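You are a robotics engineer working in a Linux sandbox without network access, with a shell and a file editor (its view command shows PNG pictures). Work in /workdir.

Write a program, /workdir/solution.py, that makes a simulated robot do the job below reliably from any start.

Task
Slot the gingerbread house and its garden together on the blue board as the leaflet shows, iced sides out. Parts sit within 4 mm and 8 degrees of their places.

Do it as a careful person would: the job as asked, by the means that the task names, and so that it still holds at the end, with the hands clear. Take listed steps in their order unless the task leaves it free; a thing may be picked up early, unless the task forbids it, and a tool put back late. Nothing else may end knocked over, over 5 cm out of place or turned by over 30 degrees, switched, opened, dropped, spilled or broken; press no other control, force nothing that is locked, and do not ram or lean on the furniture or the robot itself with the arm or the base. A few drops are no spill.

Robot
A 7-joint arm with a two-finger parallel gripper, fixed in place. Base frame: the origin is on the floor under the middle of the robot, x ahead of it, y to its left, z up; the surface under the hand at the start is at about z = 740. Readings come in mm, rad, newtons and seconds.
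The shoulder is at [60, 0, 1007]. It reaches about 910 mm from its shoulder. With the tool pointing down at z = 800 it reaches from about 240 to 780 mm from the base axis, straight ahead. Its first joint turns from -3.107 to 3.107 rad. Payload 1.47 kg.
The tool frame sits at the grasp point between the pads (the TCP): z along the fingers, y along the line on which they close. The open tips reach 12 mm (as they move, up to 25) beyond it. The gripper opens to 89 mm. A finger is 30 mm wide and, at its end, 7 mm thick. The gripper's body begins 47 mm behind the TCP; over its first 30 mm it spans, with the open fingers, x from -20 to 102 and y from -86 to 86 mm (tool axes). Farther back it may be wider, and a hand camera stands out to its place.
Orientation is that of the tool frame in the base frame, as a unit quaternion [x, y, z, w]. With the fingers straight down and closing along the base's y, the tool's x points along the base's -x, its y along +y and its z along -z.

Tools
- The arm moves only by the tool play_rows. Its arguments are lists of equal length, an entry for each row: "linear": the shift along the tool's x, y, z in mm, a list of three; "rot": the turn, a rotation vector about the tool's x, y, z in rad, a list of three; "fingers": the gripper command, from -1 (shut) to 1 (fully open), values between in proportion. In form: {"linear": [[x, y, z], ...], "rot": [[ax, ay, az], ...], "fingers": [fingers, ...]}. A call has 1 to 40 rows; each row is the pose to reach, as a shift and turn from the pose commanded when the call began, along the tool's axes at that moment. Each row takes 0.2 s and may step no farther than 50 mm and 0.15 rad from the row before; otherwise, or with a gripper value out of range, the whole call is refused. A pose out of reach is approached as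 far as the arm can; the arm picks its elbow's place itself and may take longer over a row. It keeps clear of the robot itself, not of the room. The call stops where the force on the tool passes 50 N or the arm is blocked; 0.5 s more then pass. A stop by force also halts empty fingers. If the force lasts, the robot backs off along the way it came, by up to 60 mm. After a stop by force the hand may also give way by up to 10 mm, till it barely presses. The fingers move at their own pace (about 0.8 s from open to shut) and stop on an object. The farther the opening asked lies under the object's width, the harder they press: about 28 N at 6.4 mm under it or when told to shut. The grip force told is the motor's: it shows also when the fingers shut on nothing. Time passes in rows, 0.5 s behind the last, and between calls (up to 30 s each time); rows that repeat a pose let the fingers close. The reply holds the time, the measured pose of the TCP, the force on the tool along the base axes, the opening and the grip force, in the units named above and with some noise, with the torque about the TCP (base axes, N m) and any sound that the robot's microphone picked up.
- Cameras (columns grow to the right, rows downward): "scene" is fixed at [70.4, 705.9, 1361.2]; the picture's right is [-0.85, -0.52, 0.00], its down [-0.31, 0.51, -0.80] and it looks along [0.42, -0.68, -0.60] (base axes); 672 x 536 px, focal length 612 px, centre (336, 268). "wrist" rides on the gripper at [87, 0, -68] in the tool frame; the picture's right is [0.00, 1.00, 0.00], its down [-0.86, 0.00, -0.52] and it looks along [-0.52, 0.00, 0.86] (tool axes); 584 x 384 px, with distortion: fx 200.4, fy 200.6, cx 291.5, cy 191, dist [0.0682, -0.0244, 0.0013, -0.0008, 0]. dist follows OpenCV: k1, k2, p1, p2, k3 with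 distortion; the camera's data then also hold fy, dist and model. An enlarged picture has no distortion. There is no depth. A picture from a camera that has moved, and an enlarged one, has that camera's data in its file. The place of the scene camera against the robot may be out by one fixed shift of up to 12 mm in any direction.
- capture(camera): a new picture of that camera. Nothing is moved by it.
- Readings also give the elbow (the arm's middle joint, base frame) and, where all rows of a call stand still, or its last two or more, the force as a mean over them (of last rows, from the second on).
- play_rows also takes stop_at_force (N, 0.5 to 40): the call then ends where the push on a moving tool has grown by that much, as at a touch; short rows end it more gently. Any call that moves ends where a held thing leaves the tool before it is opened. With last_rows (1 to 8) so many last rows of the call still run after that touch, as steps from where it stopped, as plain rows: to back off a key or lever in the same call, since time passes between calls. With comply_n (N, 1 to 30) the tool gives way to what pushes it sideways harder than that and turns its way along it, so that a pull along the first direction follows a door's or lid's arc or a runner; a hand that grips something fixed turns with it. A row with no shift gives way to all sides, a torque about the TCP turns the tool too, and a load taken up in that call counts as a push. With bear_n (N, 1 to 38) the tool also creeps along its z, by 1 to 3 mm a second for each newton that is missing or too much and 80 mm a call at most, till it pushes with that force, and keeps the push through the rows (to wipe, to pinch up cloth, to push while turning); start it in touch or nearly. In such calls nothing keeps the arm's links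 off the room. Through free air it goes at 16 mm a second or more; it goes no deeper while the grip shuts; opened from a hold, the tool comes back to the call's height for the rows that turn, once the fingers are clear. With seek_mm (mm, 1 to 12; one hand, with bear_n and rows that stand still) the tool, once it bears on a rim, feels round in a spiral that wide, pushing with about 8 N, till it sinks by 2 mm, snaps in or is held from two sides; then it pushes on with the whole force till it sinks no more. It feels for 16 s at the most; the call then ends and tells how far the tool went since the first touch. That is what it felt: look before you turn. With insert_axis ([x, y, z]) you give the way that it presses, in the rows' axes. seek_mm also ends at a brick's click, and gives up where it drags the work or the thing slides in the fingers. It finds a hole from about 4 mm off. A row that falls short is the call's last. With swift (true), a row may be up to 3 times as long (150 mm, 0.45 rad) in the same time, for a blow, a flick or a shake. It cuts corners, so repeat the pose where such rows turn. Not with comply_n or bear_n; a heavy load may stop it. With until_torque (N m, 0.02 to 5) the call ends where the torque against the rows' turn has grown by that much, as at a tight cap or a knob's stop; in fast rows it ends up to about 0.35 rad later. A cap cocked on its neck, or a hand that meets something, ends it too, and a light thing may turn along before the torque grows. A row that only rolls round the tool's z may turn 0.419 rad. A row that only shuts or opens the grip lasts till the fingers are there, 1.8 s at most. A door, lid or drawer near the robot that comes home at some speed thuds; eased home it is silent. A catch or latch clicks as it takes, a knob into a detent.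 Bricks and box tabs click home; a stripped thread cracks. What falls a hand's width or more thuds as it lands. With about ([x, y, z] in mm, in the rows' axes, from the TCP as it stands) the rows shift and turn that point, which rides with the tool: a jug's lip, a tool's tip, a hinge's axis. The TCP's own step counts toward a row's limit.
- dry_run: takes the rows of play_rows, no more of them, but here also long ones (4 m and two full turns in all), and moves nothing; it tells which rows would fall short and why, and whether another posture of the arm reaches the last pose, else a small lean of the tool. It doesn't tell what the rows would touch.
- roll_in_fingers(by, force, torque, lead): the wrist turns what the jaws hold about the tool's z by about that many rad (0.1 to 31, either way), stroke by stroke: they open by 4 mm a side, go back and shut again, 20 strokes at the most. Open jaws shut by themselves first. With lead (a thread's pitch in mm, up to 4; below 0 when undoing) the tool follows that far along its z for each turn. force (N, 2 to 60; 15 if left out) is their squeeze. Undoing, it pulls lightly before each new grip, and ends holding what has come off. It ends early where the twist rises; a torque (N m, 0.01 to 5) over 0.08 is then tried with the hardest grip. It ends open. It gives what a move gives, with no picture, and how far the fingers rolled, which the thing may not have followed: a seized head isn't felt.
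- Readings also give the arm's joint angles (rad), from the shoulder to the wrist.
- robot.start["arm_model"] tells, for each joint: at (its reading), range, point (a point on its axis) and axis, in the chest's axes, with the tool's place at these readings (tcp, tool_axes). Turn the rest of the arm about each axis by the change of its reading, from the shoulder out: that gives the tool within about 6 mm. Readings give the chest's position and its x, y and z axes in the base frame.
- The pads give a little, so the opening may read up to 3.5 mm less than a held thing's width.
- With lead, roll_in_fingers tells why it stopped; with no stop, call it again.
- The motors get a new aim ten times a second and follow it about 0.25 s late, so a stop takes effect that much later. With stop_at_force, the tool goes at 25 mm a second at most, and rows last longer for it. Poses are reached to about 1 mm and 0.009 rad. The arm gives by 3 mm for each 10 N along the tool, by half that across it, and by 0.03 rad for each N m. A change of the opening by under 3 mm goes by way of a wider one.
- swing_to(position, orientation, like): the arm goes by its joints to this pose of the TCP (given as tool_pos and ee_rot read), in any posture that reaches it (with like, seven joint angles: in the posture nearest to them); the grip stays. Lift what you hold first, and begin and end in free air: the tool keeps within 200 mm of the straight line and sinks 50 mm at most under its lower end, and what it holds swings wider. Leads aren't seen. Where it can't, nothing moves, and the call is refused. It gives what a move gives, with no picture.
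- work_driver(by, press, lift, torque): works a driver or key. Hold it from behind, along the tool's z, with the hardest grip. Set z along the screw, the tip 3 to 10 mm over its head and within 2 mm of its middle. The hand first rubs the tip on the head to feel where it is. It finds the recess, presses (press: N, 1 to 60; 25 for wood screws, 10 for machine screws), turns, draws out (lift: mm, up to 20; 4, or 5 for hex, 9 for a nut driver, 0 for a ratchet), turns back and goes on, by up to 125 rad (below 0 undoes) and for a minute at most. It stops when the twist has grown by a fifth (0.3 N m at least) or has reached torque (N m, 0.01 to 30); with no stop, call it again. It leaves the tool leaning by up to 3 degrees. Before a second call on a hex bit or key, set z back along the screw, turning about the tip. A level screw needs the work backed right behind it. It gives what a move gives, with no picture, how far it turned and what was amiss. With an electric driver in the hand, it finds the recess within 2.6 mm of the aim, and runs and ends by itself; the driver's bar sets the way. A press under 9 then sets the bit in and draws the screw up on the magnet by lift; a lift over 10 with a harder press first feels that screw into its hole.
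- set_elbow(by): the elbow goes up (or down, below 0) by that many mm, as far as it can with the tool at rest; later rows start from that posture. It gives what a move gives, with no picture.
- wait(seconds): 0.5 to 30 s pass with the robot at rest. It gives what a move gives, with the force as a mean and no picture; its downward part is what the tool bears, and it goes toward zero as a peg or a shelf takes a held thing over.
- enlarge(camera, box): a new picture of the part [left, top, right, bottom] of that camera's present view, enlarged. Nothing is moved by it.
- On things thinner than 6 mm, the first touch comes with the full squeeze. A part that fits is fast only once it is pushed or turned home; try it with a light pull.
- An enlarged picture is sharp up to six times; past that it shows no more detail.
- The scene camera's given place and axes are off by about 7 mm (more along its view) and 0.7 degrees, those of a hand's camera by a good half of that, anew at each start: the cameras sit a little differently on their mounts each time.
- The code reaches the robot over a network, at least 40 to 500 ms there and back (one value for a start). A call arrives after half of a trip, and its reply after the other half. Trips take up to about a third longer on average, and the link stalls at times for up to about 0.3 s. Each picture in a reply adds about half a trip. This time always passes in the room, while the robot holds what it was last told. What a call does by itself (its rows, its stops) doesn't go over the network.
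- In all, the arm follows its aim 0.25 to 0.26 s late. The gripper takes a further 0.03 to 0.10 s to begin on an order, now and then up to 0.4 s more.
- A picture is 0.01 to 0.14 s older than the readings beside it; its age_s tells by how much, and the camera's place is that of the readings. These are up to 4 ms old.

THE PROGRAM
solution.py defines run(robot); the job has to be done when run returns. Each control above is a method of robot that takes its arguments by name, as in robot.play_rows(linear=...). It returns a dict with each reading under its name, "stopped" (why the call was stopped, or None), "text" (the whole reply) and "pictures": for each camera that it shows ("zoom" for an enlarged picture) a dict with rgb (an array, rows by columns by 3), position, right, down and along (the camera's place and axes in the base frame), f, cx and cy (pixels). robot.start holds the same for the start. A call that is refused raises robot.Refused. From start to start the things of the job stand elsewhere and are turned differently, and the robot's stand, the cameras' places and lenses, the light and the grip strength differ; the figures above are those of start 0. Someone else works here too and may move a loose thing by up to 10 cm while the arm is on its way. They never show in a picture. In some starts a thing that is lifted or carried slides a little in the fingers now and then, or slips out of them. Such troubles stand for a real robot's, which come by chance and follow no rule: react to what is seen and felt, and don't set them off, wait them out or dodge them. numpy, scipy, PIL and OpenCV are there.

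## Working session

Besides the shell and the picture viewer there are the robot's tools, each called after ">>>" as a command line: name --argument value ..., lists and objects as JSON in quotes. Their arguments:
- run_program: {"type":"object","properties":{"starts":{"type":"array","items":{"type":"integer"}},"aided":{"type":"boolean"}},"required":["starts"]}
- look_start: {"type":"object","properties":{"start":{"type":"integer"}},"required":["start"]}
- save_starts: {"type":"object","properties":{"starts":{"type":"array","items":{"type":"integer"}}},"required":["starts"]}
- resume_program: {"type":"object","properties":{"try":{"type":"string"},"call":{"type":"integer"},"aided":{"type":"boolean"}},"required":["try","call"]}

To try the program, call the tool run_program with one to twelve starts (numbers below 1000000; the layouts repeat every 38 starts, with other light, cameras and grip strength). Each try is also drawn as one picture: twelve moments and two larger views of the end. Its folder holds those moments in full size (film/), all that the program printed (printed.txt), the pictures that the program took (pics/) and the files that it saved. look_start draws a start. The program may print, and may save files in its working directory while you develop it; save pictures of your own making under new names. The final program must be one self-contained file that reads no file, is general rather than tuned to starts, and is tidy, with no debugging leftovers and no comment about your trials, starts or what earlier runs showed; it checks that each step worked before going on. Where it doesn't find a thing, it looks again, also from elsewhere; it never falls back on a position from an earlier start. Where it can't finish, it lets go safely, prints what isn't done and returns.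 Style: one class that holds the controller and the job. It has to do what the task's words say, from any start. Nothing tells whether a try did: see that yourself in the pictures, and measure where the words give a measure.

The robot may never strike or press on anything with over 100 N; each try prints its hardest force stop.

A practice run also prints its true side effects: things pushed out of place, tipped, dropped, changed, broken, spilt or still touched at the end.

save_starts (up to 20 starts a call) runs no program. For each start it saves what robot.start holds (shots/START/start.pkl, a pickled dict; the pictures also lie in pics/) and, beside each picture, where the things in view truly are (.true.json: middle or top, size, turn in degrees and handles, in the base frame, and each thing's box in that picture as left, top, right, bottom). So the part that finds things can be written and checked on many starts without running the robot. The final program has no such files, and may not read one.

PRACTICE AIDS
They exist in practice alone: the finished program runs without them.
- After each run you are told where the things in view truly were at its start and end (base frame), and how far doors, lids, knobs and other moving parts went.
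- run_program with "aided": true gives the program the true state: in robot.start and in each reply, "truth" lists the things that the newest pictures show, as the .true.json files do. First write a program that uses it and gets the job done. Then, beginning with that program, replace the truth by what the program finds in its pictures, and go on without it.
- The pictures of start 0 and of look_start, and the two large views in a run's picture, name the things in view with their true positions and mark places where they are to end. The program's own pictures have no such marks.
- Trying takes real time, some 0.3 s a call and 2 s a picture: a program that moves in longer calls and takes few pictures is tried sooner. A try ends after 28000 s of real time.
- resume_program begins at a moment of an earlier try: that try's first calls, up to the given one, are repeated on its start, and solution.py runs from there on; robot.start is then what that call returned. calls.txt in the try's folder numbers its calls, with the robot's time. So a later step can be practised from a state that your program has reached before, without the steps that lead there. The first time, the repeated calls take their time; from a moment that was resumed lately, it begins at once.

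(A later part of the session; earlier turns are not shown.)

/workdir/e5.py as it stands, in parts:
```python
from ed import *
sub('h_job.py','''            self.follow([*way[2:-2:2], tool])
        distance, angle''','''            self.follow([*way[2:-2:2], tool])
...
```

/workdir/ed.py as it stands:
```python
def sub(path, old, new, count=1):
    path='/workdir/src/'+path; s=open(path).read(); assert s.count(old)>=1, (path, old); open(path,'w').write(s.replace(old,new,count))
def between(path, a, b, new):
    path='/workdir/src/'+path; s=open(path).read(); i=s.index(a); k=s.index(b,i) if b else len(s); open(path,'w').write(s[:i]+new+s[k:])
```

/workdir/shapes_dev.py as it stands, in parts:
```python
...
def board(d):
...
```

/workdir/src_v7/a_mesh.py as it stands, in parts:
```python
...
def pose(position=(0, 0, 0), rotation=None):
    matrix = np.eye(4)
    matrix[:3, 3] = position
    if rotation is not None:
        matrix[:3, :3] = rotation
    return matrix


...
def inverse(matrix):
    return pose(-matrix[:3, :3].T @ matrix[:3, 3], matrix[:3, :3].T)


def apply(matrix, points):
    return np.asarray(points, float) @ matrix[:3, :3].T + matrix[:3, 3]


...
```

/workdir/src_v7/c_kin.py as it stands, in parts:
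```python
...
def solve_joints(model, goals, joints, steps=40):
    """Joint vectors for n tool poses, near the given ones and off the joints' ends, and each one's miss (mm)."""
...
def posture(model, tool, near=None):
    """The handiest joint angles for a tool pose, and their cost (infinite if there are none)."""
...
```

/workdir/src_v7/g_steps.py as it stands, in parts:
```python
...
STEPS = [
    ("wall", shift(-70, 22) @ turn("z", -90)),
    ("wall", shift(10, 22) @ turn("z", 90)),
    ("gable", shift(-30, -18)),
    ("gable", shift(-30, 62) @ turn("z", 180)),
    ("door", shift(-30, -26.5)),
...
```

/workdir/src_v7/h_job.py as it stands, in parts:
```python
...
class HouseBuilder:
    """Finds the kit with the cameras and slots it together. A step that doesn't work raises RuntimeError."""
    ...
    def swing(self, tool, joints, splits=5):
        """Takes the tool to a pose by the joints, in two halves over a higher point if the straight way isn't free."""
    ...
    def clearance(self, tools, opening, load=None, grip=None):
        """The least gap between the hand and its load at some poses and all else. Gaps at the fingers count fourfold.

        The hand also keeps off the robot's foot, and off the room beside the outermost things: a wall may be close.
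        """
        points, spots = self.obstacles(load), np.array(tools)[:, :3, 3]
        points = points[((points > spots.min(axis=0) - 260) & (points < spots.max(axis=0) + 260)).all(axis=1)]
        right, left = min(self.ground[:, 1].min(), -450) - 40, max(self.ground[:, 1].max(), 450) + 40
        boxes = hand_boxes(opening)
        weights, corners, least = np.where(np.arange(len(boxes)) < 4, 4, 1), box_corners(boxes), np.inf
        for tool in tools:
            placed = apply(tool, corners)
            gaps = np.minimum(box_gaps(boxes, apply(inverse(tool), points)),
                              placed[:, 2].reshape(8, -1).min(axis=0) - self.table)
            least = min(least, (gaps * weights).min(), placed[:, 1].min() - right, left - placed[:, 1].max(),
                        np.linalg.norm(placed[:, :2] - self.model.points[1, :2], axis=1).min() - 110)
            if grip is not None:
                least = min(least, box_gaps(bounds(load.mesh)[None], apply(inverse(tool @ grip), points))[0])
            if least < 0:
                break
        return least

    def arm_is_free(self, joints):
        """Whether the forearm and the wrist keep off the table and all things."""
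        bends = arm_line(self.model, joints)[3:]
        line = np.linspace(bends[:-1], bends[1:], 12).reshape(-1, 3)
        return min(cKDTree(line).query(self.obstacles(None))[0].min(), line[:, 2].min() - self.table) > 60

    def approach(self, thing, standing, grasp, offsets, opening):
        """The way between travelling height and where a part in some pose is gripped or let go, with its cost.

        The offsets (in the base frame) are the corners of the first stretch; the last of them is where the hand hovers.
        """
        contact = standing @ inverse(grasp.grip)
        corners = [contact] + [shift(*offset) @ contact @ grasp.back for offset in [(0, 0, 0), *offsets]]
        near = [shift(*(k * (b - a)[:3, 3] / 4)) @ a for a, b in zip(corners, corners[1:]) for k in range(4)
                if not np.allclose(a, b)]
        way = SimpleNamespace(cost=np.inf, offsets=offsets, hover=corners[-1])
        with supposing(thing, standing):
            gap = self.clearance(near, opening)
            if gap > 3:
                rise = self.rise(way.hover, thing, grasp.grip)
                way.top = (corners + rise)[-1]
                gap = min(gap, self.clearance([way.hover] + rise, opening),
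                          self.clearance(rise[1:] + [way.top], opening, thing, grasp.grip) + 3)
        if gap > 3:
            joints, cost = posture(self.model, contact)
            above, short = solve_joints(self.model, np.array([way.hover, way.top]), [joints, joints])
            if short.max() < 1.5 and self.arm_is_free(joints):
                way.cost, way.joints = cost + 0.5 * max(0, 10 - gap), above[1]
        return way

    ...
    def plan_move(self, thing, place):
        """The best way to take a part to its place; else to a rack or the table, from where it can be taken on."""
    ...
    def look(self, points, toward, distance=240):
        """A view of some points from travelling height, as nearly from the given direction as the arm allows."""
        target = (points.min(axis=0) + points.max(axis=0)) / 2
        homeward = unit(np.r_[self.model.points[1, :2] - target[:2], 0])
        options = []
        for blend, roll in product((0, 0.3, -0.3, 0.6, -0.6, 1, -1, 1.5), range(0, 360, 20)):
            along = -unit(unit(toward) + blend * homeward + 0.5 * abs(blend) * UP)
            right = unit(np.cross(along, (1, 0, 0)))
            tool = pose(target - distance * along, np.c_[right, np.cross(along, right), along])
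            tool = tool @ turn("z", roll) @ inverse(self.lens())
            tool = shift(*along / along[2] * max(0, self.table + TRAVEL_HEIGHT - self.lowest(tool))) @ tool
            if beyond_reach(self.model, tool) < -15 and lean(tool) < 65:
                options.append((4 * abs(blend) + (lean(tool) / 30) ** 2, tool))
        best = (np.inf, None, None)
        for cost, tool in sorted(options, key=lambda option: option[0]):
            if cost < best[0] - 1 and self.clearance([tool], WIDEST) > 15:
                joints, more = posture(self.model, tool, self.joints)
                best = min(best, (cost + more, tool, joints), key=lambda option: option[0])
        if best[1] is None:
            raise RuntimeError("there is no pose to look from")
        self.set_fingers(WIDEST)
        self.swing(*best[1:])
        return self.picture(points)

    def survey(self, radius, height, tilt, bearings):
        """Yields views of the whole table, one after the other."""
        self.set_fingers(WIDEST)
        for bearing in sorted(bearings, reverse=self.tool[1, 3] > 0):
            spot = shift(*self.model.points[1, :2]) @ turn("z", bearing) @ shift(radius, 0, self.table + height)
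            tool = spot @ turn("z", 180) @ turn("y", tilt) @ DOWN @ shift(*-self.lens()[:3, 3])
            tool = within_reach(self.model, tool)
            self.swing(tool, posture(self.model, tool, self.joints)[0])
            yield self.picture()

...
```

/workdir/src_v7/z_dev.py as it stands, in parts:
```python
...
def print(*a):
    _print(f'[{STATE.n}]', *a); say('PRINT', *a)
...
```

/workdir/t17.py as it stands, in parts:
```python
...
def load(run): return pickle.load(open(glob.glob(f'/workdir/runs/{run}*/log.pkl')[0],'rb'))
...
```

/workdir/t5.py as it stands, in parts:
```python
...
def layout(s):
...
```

View /workdir/runs/043_start24/film.png

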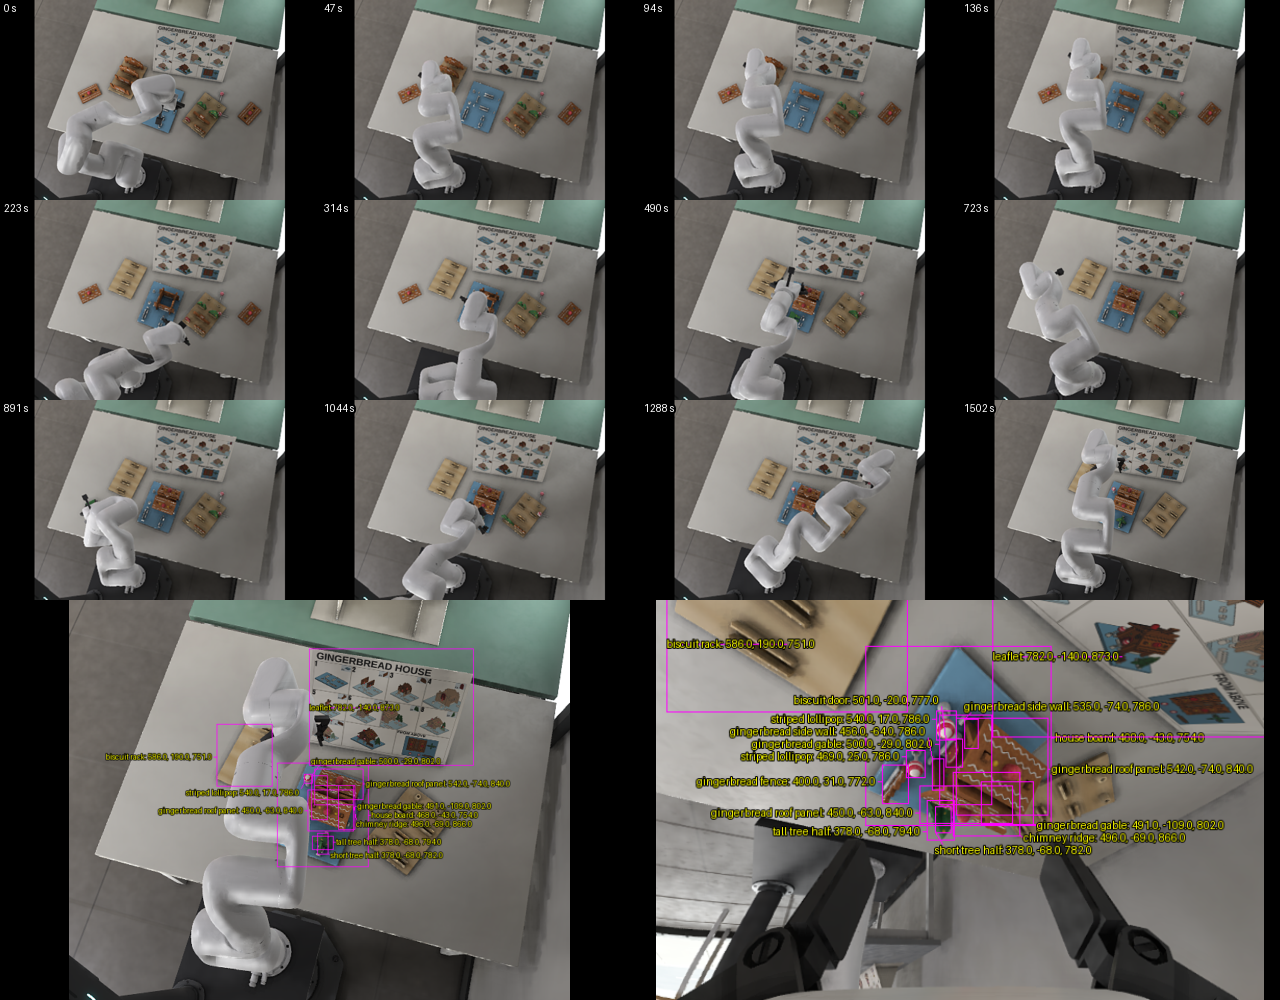

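```bash
cd /workdir && cat > t51.py <<'E'
import pickle,glob,numpy as np
np.set_printoptions(precision=2,suppress=True,linewidth=220)
rows=[]
for f in sorted(glob.glob('runs/0*/log.pkl')):
    try: L=pickle.load(open(f,'rb')); calls=L['calls']
    except Exception: continue
    for c in calls:
        r=c['reply']
        if 'elbow' in r and c['name'] in('swing_to','play_rows'): rows.append((np.array(r['elbow']).round(),'leant' in r['text'] or "robot's body" in r['text'],f[5:-8],c['n'],c['name'],np.array(r['joint angles'])))
print(len(rows))
seen={}
for r in sorted(rows,key=lambda r:-r[0][1]):
    if r[0][1]>150 and seen.setdefault(r[2],0)<2: seen[r[2]]+=1; print(*r)
print()
for r in rows:
    if r[1]: print(*r)
E
python t51.py; grep -l -iE "leant|blocked" runs/*/printed.txt runs/*/trace.txt 2>/dev/null | head -20
```

```text
26508
[  70.  286. 1087.] False 043_start24 343 play_rows [-1.41 -1.25  1.74  1.79 -1.95 -1.17  0.88]
[  54.  284. 1093.] False 034_start87 114 play_rows [-1.38 -1.19  2.04  2.8   0.02 -0.97  1.28]
[  52.  284. 1095.] False 034_start87 115 play_rows [-1.38 -1.19  2.04  2.8   0.01 -0.96  1.27]
[  68.  284. 1093.] False 043_start24 342 play_rows [-1.41 -1.25  1.74  1.79 -1.95 -1.17  0.88]
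[ 158.  262. 1105.] False 030_start23 216 play_rows [ 1.35  1.1  -0.81  2.17  0.38 -0.57  0.75]
[ 158.  262. 1105.] False 030_start23 217 play_rows [ 1.35  1.1  -0.81  2.17  0.38 -0.58  0.75]
[  37.  260. 1149.] False 043_start81 402 play_rows [-1.34 -1.19  0.8   2.8   0.79  1.1   2.56]
[ 106.  251. 1160.] False 025_start0 225 play_rows [ 1.56  0.92 -0.93  2.12 -0.09 -0.08  1.18]
[ 107.  251. 1160.] False 025_start0 226 play_rows [ 1.56  0.92 -0.92  2.12 -0.09 -0.08  1.19]
[ 116.  247. 1170.] False 025_start7 102 play_rows [ 1.51  0.88 -0.87  2.01 -0.49  0.17  1.69]
[ 117.  242. 1169.] False 025_start7 103 play_rows [ 1.51  0.88 -0.87  2.01 -0.49  0.17  1.69]
[ 117.  238. 1177.] False 031_start25 233 play_rows [ 1.5   0.86 -0.97  2.16 -0.24  0.01 -1.76]
[ 118.  237. 1178.] False 031_start25 232 play_rows [ 1.51  0.85 -0.97  2.16 -0.24  0.01 -1.76]
[  45.  230. 1195.] False 028_start14 136 swing_to [-1.37 -1.03  0.65  2.59 -0.62 -0.15  2.09]
[ 117.  218. 1200.] False 031_start28 618 play_rows [-1.59 -0.81  1.72  2.68  2.37  0.34  1.41]
[ 114.  218. 1204.] False 031_start28 619 play_rows [-1.59 -0.81  1.73  2.68  2.38  0.34  1.41]
[ 183.  218. 1171.] False 042_start24 751 play_rows [ 1.06  0.82 -0.06  2.71  0.24 -1.41  0.15]
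[ 231.  216. 1120.] False 029_start18 309 play_rows [ 0.94  1.   -0.21  1.3  -0.34  1.78  2.65]
[ 228.  214. 1124.] False 029_start18 310 play_rows [ 0.94  1.   -0.21  1.31 -0.33  1.77  2.65]
[  93.  214. 1212.] False 043_start19 410 play_rows [-1.55 -0.68  2.35  2.65 -0.25 -0.81  0.66]
[  93.  214. 1212.] False 043_start19 411 play_rows [-1.55 -0.68  2.35  2.65 -0.25 -0.81  0.66]
[ 115.  213. 1206.] False 039_start95 205 play_rows [-1.68 -0.69  2.45  2.56 -0.23 -0.78  0.59]
[ 118.  213. 1206.] False 039_start95 206 play_rows [-1.67 -0.69  2.45  2.56 -0.23 -0.78  0.59]
[ 184.  213. 1168.] False 042_start24 750 play_rows [ 1.06  0.82 -0.06  2.71  0.24 -1.41  0.15]
[ 241.  208. 1122.] False 032_start36 207 play_rows [ 0.87  1.   -0.12  1.09 -0.13  1.    1.43]
[ 241.  208. 1122.] False 032_start36 208 play_rows [ 0.87  1.   -0.12  1.09 -0.13  1.01  1.43]
[ 256.  202. 1108.] False 039_start98 209 play_rows [ 0.81  1.05 -0.07  1.04 -0.03  0.87  0.43]
[ 256.  201. 1105.] False 039_start98 210 play_rows [ 0.81  1.06 -0.07  1.04 -0.03  0.87  0.43]
[ 259.  200. 1108.] False 029_start17 431 play_rows [ 0.82  1.04 -0.13  1.04 -0.09  0.98  1.18]
[ 194.  200. 1181.] False 042_start81 719 play_rows [ 0.98  0.76 -0.01  2.61  0.17 -1.24  0.04]
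[ 194.  200. 1181.] False 042_start81 720 play_rows [ 0.98  0.76 -0.01  2.62  0.17 -1.24  0.04]
[  93.  200. 1226.] False 043_start81 570 play_rows [-1.55 -0.6   2.39  2.58 -0.38 -0.64  0.66]
[ 259.  199. 1112.] False 029_start17 432 play_rows [ 0.82  1.03 -0.13  1.04 -0.09  0.98  1.18]
[ 158.  195. 1213.] False 039_start93 209 play_rows [ 1.22  0.65 -0.48  1.95 -0.7   0.3   1.61]
[ 196.  194. 1189.] False 025_start8 204 play_rows [ 1.1   0.78 -0.77  2.21 -0.12 -0.34 -2.35]
[  94.  194. 1234.] False 033_start43 350 play_rows [-1.56 -0.57  2.39  2.62 -0.33 -0.65  0.62]
[  94.  194. 1234.] False 033_start43 351 play_rows [-1.56 -0.57  2.39  2.62 -0.33 -0.65  0.62]
[ 200.  193. 1188.] False 025_start8 203 play_rows [ 1.1   0.78 -0.77  2.21 -0.12 -0.35 -2.35]
[  87.  193. 1229.] False 033_start68 395 play_rows [-1.53 -0.57  2.4   2.61 -0.33 -0.65  0.61]
[  87.  193. 1229.] False 033_start68 396 play_rows [-1.53 -0.57  2.4   2.61 -0.33 -0.65  0.61]
[ 154.  193. 1212.] False 039_start93 208 play_rows [ 1.22  0.65 -0.48  1.95 -0.7   0.3   1.6 ]
[ 116.  192. 1231.] False 034_start89 382 play_rows [-1.58 -0.71  1.49  2.92 -0.68 -0.39 -1.66]
[  92.  191. 1233.] False 038_start81 909 play_rows [-1.57 -0.57  2.4   2.62 -0.34 -0.67  0.6 ]
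[ 158.  191. 1213.] False 038_start88 513 play_rows [ 1.2   0.64 -0.45  2.25 -0.28 -0.41  0.55]
[  94.  191. 1233.] False 039_start81 367 play_rows [-1.56 -0.57  2.4   2.62 -0.32 -0.65  0.6 ]
[  94.  191. 1233.] False 039_start81 368 play_rows [-1.56 -0.57  2.4   2.62 -0.32 -0.65  0.6 ]
[  64.  190. 1235.] False 033_start39 334 play_rows [-1.31 -0.67  1.61  2.91 -0.49 -0.51 -1.92]
[  70.  190. 1236.] False 033_start39 335 play_rows [-1.32 -0.67  1.62  2.92 -0.5  -0.52 -1.93]
[ 157.  190. 1213.] False 038_start88 512 play_rows [ 1.21  0.64 -0.46  2.25 -0.27 -0.4   0.55]
[ 286.  190. 1054.] False 039_start97 199 play_rows [ 0.68  1.24  0.06  0.78  0.05  0.7  -0.25]
[ 286.  190. 1054.] False 039_start97 200 play_rows [ 0.68  1.24  0.06  0.79  0.05  0.7  -0.25]
[ 263.  189. 1124.] False 039_start94 205 play_rows [ 0.75  1.   -0.02  1.09  0.02  1.05  0.23]
[ 260.  189. 1119.] False 039_start94 206 play_rows [ 0.75  1.   -0.02  1.09  0.02  1.05  0.23]
[  66.  188. 1239.] False 033_start70 349 play_rows [-1.41 -0.54  2.41  2.67 -0.29 -0.67  0.56]
[  66.  188. 1239.] False 033_start70 350 play_rows [-1.41 -0.54  2.41  2.67 -0.29 -0.67  0.56]
[ 112.  188. 1233.] False 034_start89 381 play_rows [-1.58 -0.71  1.49  2.91 -0.68 -0.38 -1.66]
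[  99.  188. 1236.] False 038_start81 910 play_rows [-1.58 -0.56  2.4   2.62 -0.35 -0.65  0.61]
[ -97.  187. 1181.] False 026_start9 776 swing_to [-0.86 -1.13 -0.01  2.95 -0.01  0.78  0.01]
[ -98.  186. 1178.] False 026_start9 653 swing_to [-0.86 -1.13 -0.01  2.96 -0.01  0.78  0.01]
[  93.  186. 1237.] False 044_start24 432 play_rows [-1.54 -0.56  2.33  2.72 -0.34 -0.72  0.61]
[  93.  186. 1237.] False 044_start24 433 play_rows [-1.54 -0.56  2.33  2.72 -0.34 -0.72  0.61]
[ -99.  184. 1178.] False 024_start1 230 swing_to [-0.86 -1.13 -0.01  2.95 -0.02  0.78  0.02]
[ 222.  184. 1178.] False 026_start10 349 play_rows [ 0.87  0.79 -0.11  1.46 -0.15  0.95  1.89]
[ -96.  184. 1182.] False 032_start32 1133 swing_to [-0.86 -1.12 -0.01  2.95 -0.02  0.78  0.01]
[-103.  183. 1179.] False 024_start1 303 swing_to [-0.85 -1.14 -0.02  2.96 -0.03  0.78  0.02]
[ -96.  183. 1181.] False 024_start3 262 swing_to [-0.86 -1.12 -0.01  2.95 -0.01  0.78  0.01]
[ 222.  183. 1178.] False 026_start10 350 play_rows [ 0.87  0.78 -0.11  1.46 -0.15  0.95  1.89]
[ -16.  183. 1232.] False 029_start15 221 play_rows [-0.96 -0.82  0.92  2.67  0.93  0.76  2.58]
[ 123.  183. 1230.] False 030_start21 164 play_rows [ 1.26  0.53 -0.08  2.13 -1.33  1.08  2.58]
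[ 275.  183. 1097.] False 030_start22 371 play_rows [0.7  1.09 0.04 0.96 0.11 0.95 2.38]
[ 275.  183. 1097.] False 030_start22 372 play_rows [0.7  1.09 0.04 0.96 0.11 0.95 2.38]
[ -98.  183. 1182.] False 032_start32 1096 swing_to [-0.86 -1.13 -0.01  2.95 -0.02  0.78  0.01]
[  95.  183. 1238.] False 041_start100 420 play_rows [-1.56 -0.55  2.36  2.71 -0.3  -0.7   0.59]
[  95.  183. 1238.] False 041_start100 421 play_rows [-1.56 -0.55  2.36  2.71 -0.3  -0.7   0.59]
[ 122.  182. 1234.] False 030_start21 165 play_rows [ 1.26  0.53 -0.08  2.13 -1.33  1.08  2.59]
[ -13.  181. 1228.] False 029_start15 222 play_rows [-0.96 -0.82  0.92  2.67  0.93  0.76  2.58]
[ 281.  181. 1092.] False 041_start105 286 play_rows [ 0.69  1.1  -0.02  0.95  0.    0.89  0.08]
[ 283.  180. 1091.] False 041_start105 284 play_rows [ 0.69  1.1  -0.02  0.95  0.    0.9   0.08]
[ 168.  178. 1220.] False 033_start50 368 play_rows [ 1.11  0.6  -0.39  2.31 -0.25 -0.45  0.43]
[ 170.  177. 1221.] False 033_start50 369 play_rows [ 1.11  0.6  -0.39  2.31 -0.25 -0.45  0.43]
[ 201.  176. 1202.] False 028_start14 144 play_rows [-2.04 -0.92  1.13  2.36 -1.88 -1.27  1.72]
[ 150.  176. 1228.] False 034_start78 417 play_rows [ 1.12  0.54 -0.09  2.16 -1.35  1.06  2.63]
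[ 152.  175. 1230.] False 034_start78 418 play_rows [ 1.12  0.55 -0.09  2.16 -1.36  1.06  2.63]
[ 231.  174. 1181.] False 035_start84 569 play_rows [ 0.95  0.81 -0.77  2.03 -0.38 -0.04  1.25]
[ 231.  174. 1181.] False 035_start84 570 play_rows [ 0.95  0.81 -0.77  2.03 -0.38 -0.04  1.25]
[ 228.  173. 1185.] False 038_start91 210 play_rows [ 0.81  0.76 -0.05  1.52  0.03  0.88  2.6 ]
[ 228.  173. 1185.] False 038_start91 211 play_rows [ 0.81  0.76 -0.05  1.52  0.03  0.88  2.6 ]
[ 254.  172. 1152.] False 032_start33 220 play_rows [ 0.77  0.89 -0.24  1.39 -0.27  0.69  1.27]
[ 254.  172. 1152.] False 032_start33 221 play_rows [ 0.77  0.89 -0.24  1.39 -0.27  0.69  1.27]
[ 228.  172. 1184.] False 033_start46 386 play_rows [ 0.95  0.81 -0.76  2.02 -0.39 -0.03  1.26]
[ 228.  172. 1184.] False 033_start46 387 play_rows [ 0.95  0.81 -0.76  2.02 -0.39 -0.03  1.26]
[ 251.  170. 1158.] False 031_start27 310 play_rows [ 0.71  0.86  0.1   1.33  0.16  1.01 -1.89]
[ 251.  170. 1158.] False 031_start27 311 play_rows [ 0.71  0.86  0.1   1.33  0.16  1.01 -1.89]
[ 182.  170. 1220.] False 031_start29 324 play_rows [ 1.1   0.65 -0.7   2.37 -0.27 -0.5  -2.43]
[ 185.  170. 1215.] False 031_start29 325 play_rows [ 1.1   0.65 -0.7   2.37 -0.27 -0.5  -2.43]
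[ 185.  170. 1217.] False 034_start83 205 play_rows [ 0.96  0.61 -0.1   1.82 -0.18  0.57  0.93]
[ 185.  170. 1217.] False 034_start83 206 play_rows [ 0.96  0.61 -0.1   1.82 -0.18  0.57  0.93]
[ 241.  168. 1174.] False 023_start7 181 play_rows [ 0.72  0.8   0.11  1.42  0.06  1.1  -2.47]
[ 241.  168. 1174.] False 023_start7 182 play_rows [ 0.72  0.8   0.11  1.42  0.07  1.1  -2.47]
[ 238.  168. 1177.] False 028_start12 202 play_rows [ 0.78  0.79 -0.12  1.5  -0.12  0.7   0.88]
[ 238.  168. 1177.] False 028_start12 203 play_rows [ 0.78  0.79 -0.12  1.5  -0.12  0.7   0.88]
[ 287.  166. 1106.] False 029_start19 325 play_rows [ 0.67  1.06 -0.19  1.1  -0.15  0.67  0.78]
[ 287.  166. 1106.] False 029_start19 326 play_rows [ 0.67  1.06 -0.19  1.1  -0.15  0.67  0.78]
[ 235.  166. 1186.] False 038_start34 188 swing_to [ 0.78  0.75 -0.12  1.   -0.04  1.47  1.68]
[ 281.  166. 1118.] False 042_start99 268 play_rows [ 0.62  1.01  0.13  1.07 -0.12  1.07 -2.68]
[ 281.  166. 1118.] False 042_start99 269 play_rows [ 0.62  1.01  0.13  1.07 -0.12  1.07 -2.68]
[ 292.  165. 1099.] False 039_start92 202 play_rows [ 0.63  1.08 -0.08  0.99  0.18  0.91  2.61]
[ 292.  165. 1099.] False 039_start92 203 play_rows [ 0.63  1.08 -0.07  0.99  0.18  0.91  2.61]
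[ 236.  163. 1184.] False 032_start34 188 swing_to [ 0.78  0.75 -0.12  1.   -0.03  1.47  1.67]
[ 255.  163. 1158.] False 044_start30 211 play_rows [ 0.69  0.86 -0.01  1.33  0.01  0.96  1.78]
[ 255.  163. 1158.] False 044_start30 212 play_rows [ 0.69  0.86 -0.01  1.33  0.01  0.96  1.78]
[ 187.  162. 1225.] False 033_start75 357 play_rows [ 0.98  0.59 -0.29  2.33 -0.18 -0.46  0.31]
[ 187.  162. 1225.] False 033_start75 358 play_rows [ 0.98  0.59 -0.29  2.33 -0.18 -0.46  0.31]
[ 190.  162. 1223.] False 035_start77 342 play_rows [ 0.91  0.59 -0.05  1.87 -0.03  0.47  0.2 ]
[ 190.  162. 1223.] False 035_start77 343 play_rows [ 0.91  0.59 -0.05  1.87 -0.03  0.47  0.2 ]
[ 291.  162. 1102.] False 042_start92 204 play_rows [ 0.62  1.07 -0.07  1.    0.18  0.9   2.61]
[ 293.  161. 1101.] False 033_start54 203 play_rows [ 0.62  1.07 -0.07  1.    0.18  0.9   2.61]
[ 293.  161. 1101.] False 033_start54 204 play_rows [ 0.62  1.07 -0.07  1.    0.18  0.9   2.61]
[ 264.  161. 1149.] False 034_start82 232 play_rows [ 0.68  0.89 -0.09  1.25 -0.09  1.16  2.41]
[ 217.  160. 1204.] False 032_start35 231 play_rows [ 0.78  0.68  0.08  1.66  0.23  0.81 -1.67]
[ 294.  160. 1100.] False 042_start92 205 play_rows [ 0.6   1.07 -0.03  1.    0.14  0.89  2.62]
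[ 218.  159. 1203.] False 032_start35 232 play_rows [ 0.78  0.68  0.08  1.65  0.23  0.81 -1.67]
[ 191.  158. 1220.] False 020_start1 181 play_rows [ 0.89  0.59 -0.04  1.87 -0.05  0.47  0.22]
[ 191.  158. 1220.] False 020_start1 182 play_rows [ 0.89  0.59 -0.04  1.87 -0.05  0.47  0.22]
[ 264.  158. 1153.] False 034_start82 231 play_rows [ 0.68  0.88 -0.09  1.27 -0.09  1.15  2.41]
[ 229.  156. 1196.] False 041_start99 210 play_rows [ 0.73  0.71  0.02  1.62 -0.01  0.82  0.47]
[ 229.  156. 1196.] False 041_start99 211 play_rows [ 0.73  0.7   0.02  1.62 -0.01  0.82  0.47]
[ 276.  155. 1143.] False 020_start2 181 play_rows [ 0.6   0.92  0.11  1.27  0.1   0.8  -0.89]
[ 276.  155. 1143.] False 020_start2 182 play_rows [ 0.6   0.92  0.11  1.27  0.1   0.8  -0.89]
[ 230.  154. 1198.] False 044_start99 348 play_rows [ 0.73  0.7   0.02  1.62 -0.02  0.82  0.48]
[ 230.  152. 1199.] False 044_start99 349 play_rows [ 0.73  0.7   0.02  1.62 -0.02  0.82  0.48]

[ -88.  142. 1223.] True 038_start81 331 play_rows [-0.64 -0.91  0.53  3.05  1.23  0.66  2.86]
[ -85.  144. 1224.] True 038_start81 421 play_rows [-0.65 -0.91  0.52  3.05  1.22  0.68  2.85]
[ -80.  160. 1213.] True 038_start81 515 play_rows [-0.71 -0.96  0.57  3.04  1.24  0.75  2.84]
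[ -85.  141. 1223.] True 038_start81 607 play_rows [-0.64 -0.91  0.53  3.05  1.24  0.67  2.84]
[  15.  176. 1243.] True 043_start24 310 swing_to [-1.19 -0.8   0.45  2.49 -1.76 -0.98 -1.4 ]
[  15.  172. 1245.] True 043_start24 312 swing_to [-1.18 -0.8   0.45  2.49 -1.76 -0.98 -1.4 ]
[ -48.  103. 1265.] True 043_start24 314 swing_to [-0.68 -0.7   0.25  2.47 -0.94  0.07  0.13]
[ -24.  174. 1234.] True 043_start24 322 swing_to [-0.97 -0.84  0.63  2.62 -1.22 -0.29 -1.36]
[   4.   12. 1300.] True 043_start24 324 swing_to [-0.18 -0.37  0.05  2.46 -0.12  1.12  1.66]
runs/028_start12/printed.txt
runs/028_start12/trace.txt
runs/043_start24/trace.txt
```

```bash
cd /workdir && cat t5.py; grep -h -E "door|ridge" g1.txt g2.txt | head -8 | cut -c1-260
```

```text
import glob, pickle, time, sys, json
exec(''.join(open(f).read() for f in sorted(glob.glob('/workdir/src/[a-h]_*.py'))))
np.set_printoptions(precision=1, suppress=True, linewidth=200)
NAMES={'house board':'board','gingerbread side wall':'wall','gingerbread gable':'gable','gingerbread roof panel':'roof','striped lollipop':'lollipop','chimney ridge':'ridge','biscuit door':'door','gingerbread fence':'fence','short tree half':'short tree','tall tree half':'tall tree'}
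def layout(s):
    T={}
    for f in glob.glob(f'shots/{s}/pics/*.true.json'):
        d=json.load(open(f)); d=d if isinstance(d,list) else d.get('things',d)
        for x in d: T[(x['name'],tuple(x['centre']))]=x
    things=[]
    for x in T.values():
        k=NAMES.get(x['name']); c=x['centre']; R=turn('z',x['yaw'])
        if x['name']=='biscuit rack': k='wall rack' if x['size'][2]<24 else 'garden rack'
        if k is None: continue
        if k=='lollipop': P=shift(*c)@R@turn('x',x['tilt'])@shift(z=22.5)
        else: P=shift(c[0],c[1],{'board':752,'roof':740}.get(k,750))@R
        things.append(make_thing(k,P))
    for rk in SLOTS:
        if not any(t.kind==rk for t in things):
            for kind,x,y,_ in SLOTS[rk][::-1]:
                c=[t for t in things if t.kind==kind]
                if len(c)==sum(q[0]==kind for q in SLOTS[rk]):
                    t=max(c,key=lambda t:t.pose[:3,3]@t.pose[:3,1]); things.append(make_thing(rk,t.pose@shift(-x,-y))); break
    racks=[t for t in things if t.kind in SLOTS]
    things=[t for t in things if t.kind in ('board','roof','lollipop',*SLOTS)]+[p for r in racks for p in rack_parts(r)]
    return things
if __name__=='__main__':
  for s in map(int,sys.argv[1:]):
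    start=pickle.load(open(f'shots/{s}/start.pkl','rb'))
    B=HouseBuilder(SimpleNamespace(start=start)); B.things=layout(s); B.board=[t for t in B.things if t.kind=='board'][0]
    B.ground=np.array([p for t in B.things for p in apply(t.pose,t.mesh.edges[:,0])[:,:2].tolist()])
    out=[]; done=[]; t0=time.time()
    for kind,place in STEPS:
        c=[t for t in B.things if t.kind==kind and not any(t is d for d in done)]
        if not c: out.append(kind[:4]+':?'); continue
        P=B.board.pose@place; th=c[0]
        t1=time.time(); p=B.plan_move(th,place); tag=''
        if p and p.base is not B.board: tag='STOP%s'%(p.goal[:2,3].round())
        if tag or not p or p.cost>4: out.append(kind[:4]+tag+(':%.1f(%d,%d)'%(p.cost,lean(p.pick.hover),lean(p.put.hover)) if p else ':NONE%s%s'%(th.pose[:3,3].round(),th.pose[:3,2]))+'%.0fs'%(time.time()-t1))
        th.pose=P; done.append(th)
    print(s,B.board.pose[:2,3],round(bearing_of(B.board.pose[:,0])),' '.join(out),'%.0fs'%(time.time()-t0),flush=True)
0 [583.  97.] -90 door:4.9(23,23)1s loll:4.3(39,41)1s 6s
2 [476. -26.] -15 door:4.7(24,24)1s roof:4.6(23,10)8s loll:4.1(39,40)0s 13s
4 [540. -50.] -90 door:5.9(23,23)1s loll:5.4(32,49)1s loll:4.0(23,57)1s 8s
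6 [414. -79.] 15 door:4.5(23,23)1s roof:6.3(23,30)11s loll:5.9(39,42)2s 16s
8 [460.  22.] -14 door:4.5(24,24)1s roof:4.1(23,13)3s lollSTOP[ 416. -273.]:5.1(8,16)9s 15s
10 [510. -60.] -23 door:4.4(23,23)1s roof:4.5(24,30)0s loll:5.1(48,45)1s 11s
12 [542. -14.] -95 door:5.2(23,23)1s lollSTOP[481. 409.]:0.9(0,0)10s lollSTOP[479. 406.]:4.0(15,11)2s 16s
14 [622.  58.] 2 gabl:5.7(13,0)0s door:5.9(24,24)1s loll:6.9(31,49)2s 5s
```

```bash
cd /workdir && cat > t52.py <<'E'
from t5 import *
np.set_printoptions(precision=2, suppress=True, linewidth=220)
for s in map(int,sys.argv[1:]):
    start=pickle.load(open(f'shots/{s}/start.pkl','rb'))
    B=HouseBuilder(SimpleNamespace(start=start)); B.things=layout(s); B.board=[t for t in B.things if t.kind=='board'][0]
    B.ground=np.array([p for t in B.things for p in apply(t.pose,t.mesh.edges[:,0])[:,:2].tolist()])
    done=[]
    for kind,place in STEPS:
        c=[t for t in B.things if t.kind==kind and not any(t is d for d in done)]
        if not c: continue
        th=c[0]; p=B.plan_move(th,place)
        if not p: print(s,kind,'NONE')
        else:
            for name,way,contact in (('pick',p.pick,p.grasp.tool),('put',p.put,p.goal@inverse(p.grasp.grip))):
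                q=posture(B.model,contact)[0]
                if way.joints[5]<-0.1 or q[5]<-0.1 or q[3]>2.85:
                    mini,short=solve_joints(B.model,way.top[None],[q],6)
                    print(s,kind,name,'cost %.1f'%p.cost,'contact',q,'top',way.joints,'mini',mini[0],short.round(1),flush=True)
        th.pose=B.board.pose@place; done.append(th)
E
(python t52.py $(seq 0 2 37) > g1.txt & python t52.py $(seq 1 2 37) > g2.txt; wait); cat g1.txt g2.txt | sort -n
```

```text
4 door put cost 5.9 contact [-0.23  0.15  0.04  2.68 -0.62 -0.13 -2.7 ] top [ 0.58 -0.47 -0.64  2.59 -0.49  0.56 -2.84] mini [-0.26 -0.4   0.22  2.62  0.19  0.49 -3.02] [93.]
6 roof put cost 6.3 contact [-0.74 -0.48  0.08  2.86  0.7   0.97  2.68] top [-1.07 -0.74  0.23  2.67  0.64  1.46  2.74] mini [-0.8  -0.73  0.01  2.69  0.53  1.36  2.87] [0.]
9 roof put cost 10.3 contact [-0.5  -0.69  0.09  2.94  0.41  1.02 -0.31] top [-0.41 -0.9  -0.07  2.72  0.23  1.41 -0.14] mini [-0.55 -0.9   0.04  2.71  0.31  1.44 -0.23] [0.]
13 door put cost 6.0 contact [-1.14  0.27  0.83  2.49 -2.25  0.1  -1.15] top [-2.02 -1.14  1.15  2.37 -1.65 -1.35 -1.26] mini [-1.57 -0.43  1.09  2.28 -2.25 -0.69 -0.87] [0.]
26 roof put cost 3.8 contact [ 0.24 -0.32 -0.19  2.77  2.17 -0.12  2.84] top [ 1.06 -0.88 -0.71  2.63  2.07 -0.9   2.84] mini [ 0.89 -0.76 -0.63  2.6   2.22 -0.77  2.69] [0.]
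27 lollipop pick cost 4.1 contact [ 0.15  0.26 -0.49  2.47  2.55  0.32 -2.59] top [ 1.49 -1.32 -1.14  2.43  1.45 -1.3  -2.04] mini [ 1.04 -0.53 -1.1   2.38  2.   -0.52 -2.23] [0.]
27 lollipop pick cost 4.3 contact [-1.63  0.46  0.95  2.45 -2.55  0.35  2.24] top [-2.36 -0.96  1.22  2.41 -1.52 -1.06  1.81] mini [-1.66 -0.2   0.91  2.27 -2.46 -0.36  2.47] [0.]
32 roof put cost 8.5 contact [-0.47 -0.64  0.36  2.88  0.44  0.96  2.73] top [-0.61 -0.88  0.33  2.66  0.39  1.42  2.7 ] mini [-0.5  -0.86  0.25  2.67  0.33  1.39  2.77] [0.]
```

```bash
cd /workdir && python - <<'E'
from ed import *
between('c_kin.py','def posture(model, tool, near=None):','    return joints[costs.argmin()], costs.min()\n','@@@')
E
tail -12 src/c_kin.py; cat ed.py
```

```text
    return np.hypot(along, aside - 76) - 649


def within_reach(model, tool, spare=14):
    """The tool pose, drawn toward the robot as far as it takes to reach it."""
    inward = np.r_[unit(model.points[1, :2] - tool[:2, 3]), 0]
    tools = np.tile(tool, (100, 1, 1))
    tools[:, :3, 3] += np.arange(100)[:, None] * 4 * inward
    return tools[(beyond_reach(model, tools) < -spare).argmax()]


@@@    return joints[costs.argmin()], costs.min()
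def sub(path, old, new, count=1):
    path='/workdir/src/'+path; s=open(path).read(); assert s.count(old)>=1, (path, old); open(path,'w').write(s.replace(old,new,count))
def between(path, a, b, new):
    path='/workdir/src/'+path; s=open(path).read(); i=s.index(a); k=s.index(b,i) if b else len(s); open(path,'w').write(s[:i]+new+s[k:])
```

```bash
cd /workdir && python - <<'E'
from ed import *
between('c_kin.py','@@@',None,'''def posture(model, tools, near=None):
    """The handiest joint angles for the first of some tool poses, from which the arm also gets on to the others.

    Returns the angles for each pose and their cost, which is infinite if there are none.
    """
    bearing = np.arctan2(*(tools[0][:2, 3] - 150 * tools[0][:2, 2] - model.points[1, :2])[::-1])
    seeds = [(bearing + swivel, 0.2, -swivel, 1.8, 0, 1.2, roll)
             for swivel, roll in product((0, -0.6, 0.6), (-2.3, 0, 2.3))]
    chain = [solve_joints(model, np.tile(tools[0], (len(seeds), 1, 1)), seeds)]
    chain += [solve_joints(model, np.tile(tool, (len(seeds), 1, 1)), chain[0][0]) for tool in tools[1:]]
    joints, short = map(np.array, zip(*chain))
    margins = np.minimum(joints - model.range[:, 0], model.range[:, 1] - joints)
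    costs = 0.4 * np.abs(joints[..., [2, 4]]).sum(axis=2) + 5 * np.maximum(0.35 - margins, 0).sum(axis=2)
    costs += 25 * np.maximum(joints[..., 3] - 2.8, 0)       # folded so tightly, the wrist comes near the robot's body
    costs += 10 * np.maximum(-0.2 - joints[..., 5], 0)      # with the wrist bent backward, the arm may touch itself
    if near is not None:
        costs += 0.1 * np.abs(joints - near).sum(axis=2)
    costs = np.where((short > 1.5) | (joints[..., 5] < -0.6), np.inf, costs).max(axis=0)
    return joints[:, costs.argmin()], costs.min()
''')
sub('h_job.py','''            joints, cost = posture(self.model, contact)
            above, short = solve_joints(self.model, np.array([way.hover, way.top]), [joints, joints])
            if short.max() < 1.5 and self.arm_is_free(joints):
                way.cost, way.joints = cost + 0.5 * max(0, 10 - gap), above[1]
''','''            (joints, _, way.joints), cost = posture(self.model, [contact, way.hover, way.top])
            if cost < np.inf and self.arm_is_free(joints):
                way.cost = cost + 0.5 * max(0, 10 - gap)
''')
sub('h_job.py','''                joints, more = posture(self.model, tool, self.joints)''','''                (joints,), more = posture(self.model, [tool], self.joints)''')
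sub('h_job.py','''            self.swing(tool, posture(self.model, tool, self.joints)[0])''','''            (joints,), _ = posture(self.model, [tool], self.joints)
            self.swing(tool, joints)''')
sub('h_job.py','''        The hand also keeps off the robot's foot, and off the room beside the outermost things: a wall may be close.
''','''        A load without a grip is just left out. The hand also keeps off the robot's foot, and off the room beside the
        outermost things: a wall may be close.
''')
E
grep -n "posture(" src/*.py src/*.txt t4[1-4].py t17.py | cut -c1-150
sed -i 's/q=posture(B.model,contact)\[0\]/q=posture(B.model,[contact,way.hover,way.top])[0][0]/' t52.py
cp g1.txt g1_old.txt
(python t52.py $(seq 0 2 37) > g1.txt & python t52.py $(seq 1 2 37) > g2.txt; wait); cat g1.txt g2.txt | sort -n
```

```text
src/c_kin.py:66:def posture(model, tools, near=None):
src/h_job.py:185:            (joints, _, way.joints), cost = posture(self.model, [contact, way.hover, way.top])
src/h_job.py:388:                (joints,), more = posture(self.model, [tool], self.joints)
src/h_job.py:403:            (joints,), _ = posture(self.model, [tool], self.joints)
src/move.txt:22:        plan.put.top, plan.put.joints = top, posture(self.model, top, plan.put.joints)[0]
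4 door put cost 5.2 contact [-0.26  0.15  0.31  2.7   0.48 -0.13  2.69] top [-0.51 -0.43  0.47  2.6   0.41  0.54  2.79] mini [-0.15 -0.39  0.1   2.61  0.12  0.5   3.  ] [0.]
4 lollipop pick cost 9.7 contact [-0.58 -0.08  0.15  2.89  1.87  0.54 -2.64] top [-0.34 -0.89 -0.21  2.97  0.62  0.69 -1.34] mini [-0.65 -0.86  0.09  2.94  0.9   0.86 -1.54] [0.]
6 roof put cost 6.3 contact [-0.74 -0.48  0.08  2.86  0.7   0.97  2.68] top [-1.07 -0.74  0.23  2.67  0.64  1.46  2.74] mini [-0.8  -0.73  0.01  2.69  0.53  1.36  2.87] [0.]
9 roof put cost 10.4 contact [-0.5  -0.69  0.09  2.94  0.41  1.02 -0.31] top [-0.41 -0.9  -0.07  2.72  0.23  1.41 -0.14] mini [-0.55 -0.9   0.04  2.71  0.31  1.44 -0.23] [0.]
11 lollipop pick cost 4.3 contact [-1.01  0.76  0.26  1.95 -0.01 -0.23 -0.27] top [-1.02  0.36  0.29  1.96  0.15  0.15 -0.33] mini [-1.1   0.37  0.37  1.96  0.03  0.15 -0.24] [0.]
12 door put cost 4.7 contact [ 0.53  0.17 -0.53  2.69 -0.35 -0.12 -2.67] top [ 0.36 -0.38 -0.3   2.58 -0.34  0.53 -2.74] mini [ 0.67 -0.43 -0.6   2.57 -0.56  0.59 -2.57] [0.]
13 door put cost 5.4 contact [-0.05  0.12 -0.07  2.74  0.   -0.14  0.02] top [-0.11 -0.42 -0.01  2.63 -0.03  0.5   0.04] mini [-0.03 -0.42 -0.09  2.63 -0.09  0.51  0.08] [0.]
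15 door put cost 5.1 contact [ 0.79  0.13 -1.02  2.76 -0.91 -0.17 -2.27] top [ 0.3  -0.56 -0.35  2.7  -0.42  0.58 -2.74] mini [ 0.81 -0.75 -0.81  2.65 -0.88  0.79 -2.4 ] [0.]
17 lollipop pick cost 3.3 contact [-0.32  0.56  0.12  2.2   0.01 -0.16 -0.12] top [-0.28  0.14  0.08  2.15  0.1   0.29 -0.17] mini [-0.39  0.14  0.2   2.15  0.06  0.29 -0.14] [0.]
18 lollipop pick cost 4.2 contact [-0.49  0.72  0.02  1.99 -0.   -0.27 -0.02] top [-0.49  0.32  0.02  2.    0.01  0.12 -0.03] mini [-0.5   0.32  0.03  2.    0.    0.12 -0.02] [0.]
22 door pick cost 5.0 contact [ 0.19  0.12 -0.45  2.76 -0.48 -0.16 -2.71] top [ 0.31 -0.48 -0.48  2.63 -0.44  0.56 -2.78] mini [ 0.23 -0.46 -0.39  2.64 -0.36  0.54 -2.84] [0.]
27 lollipop pick cost 3.8 contact [-0.45  0.27 -0.11  2.6  -0.08 -0.14  0.12] top [-0.53 -0.24 -0.02  2.5  -0.05  0.47  0.08] mini [-0.42 -0.24 -0.13  2.5  -0.11  0.47  0.13] [0.]
28 door put cost 4.8 contact [-0.78  0.18  0.65  2.68  0.47 -0.11  2.52] top [-0.44 -0.37  0.23  2.58  0.32  0.53  2.7 ] mini [-0.93 -0.47  0.7   2.55  0.67  0.63  2.45] [0.]
32 roof put cost 8.5 contact [-0.47 -0.64  0.36  2.88  0.44  0.96  2.73] top [-0.61 -0.88  0.33  2.66  0.39  1.42  2.7 ] mini [-0.5  -0.86  0.25  2.67  0.33  1.39  2.77] [0.]
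35 lollipop pick cost 9.2 contact [-0.84  0.85  0.42  1.81 -0.1  -0.1  -0.42] top [-0.81  0.46  0.41  1.8   0.21  0.26 -0.55] mini [-0.97  0.49  0.57  1.81 -0.03  0.25 -0.38] [0.]
36 roof put cost 3.9 contact [ 1.07 -0.12 -1.08  2.76  0.02 -0.14 -1.73] top [ 0.15 -0.45 -0.13  2.7   0.06  0.3  -1.71] mini [ 0.24 -0.45 -0.23  2.7  -0.07  0.3  -1.62] [0.]
```

```bash
cd /workdir && sed 's#/workdir/src/#/workdir/src_v7/#' t5.py > t5old.py && (python t5old.py $(seq 0 37) > f1.txt & python t5.py $(seq 0 37) > f2.txt; wait); paste -d'\n' f1.txt f2.txt | sed -E 's/\)[0-9]+s/)/g; s/ [0-9]+s$//; s/\[[^]]*\] -?[0-9]+ / /' | awk 'NR%2{a=$0;next} {if(a!=$0){print "old",a; print "new",$0}}' | cut -c1-190
```

```text
Still running in the background as job /tmp/bash_jobs.1000/b7457f5c7da1 (pid 10279).
```

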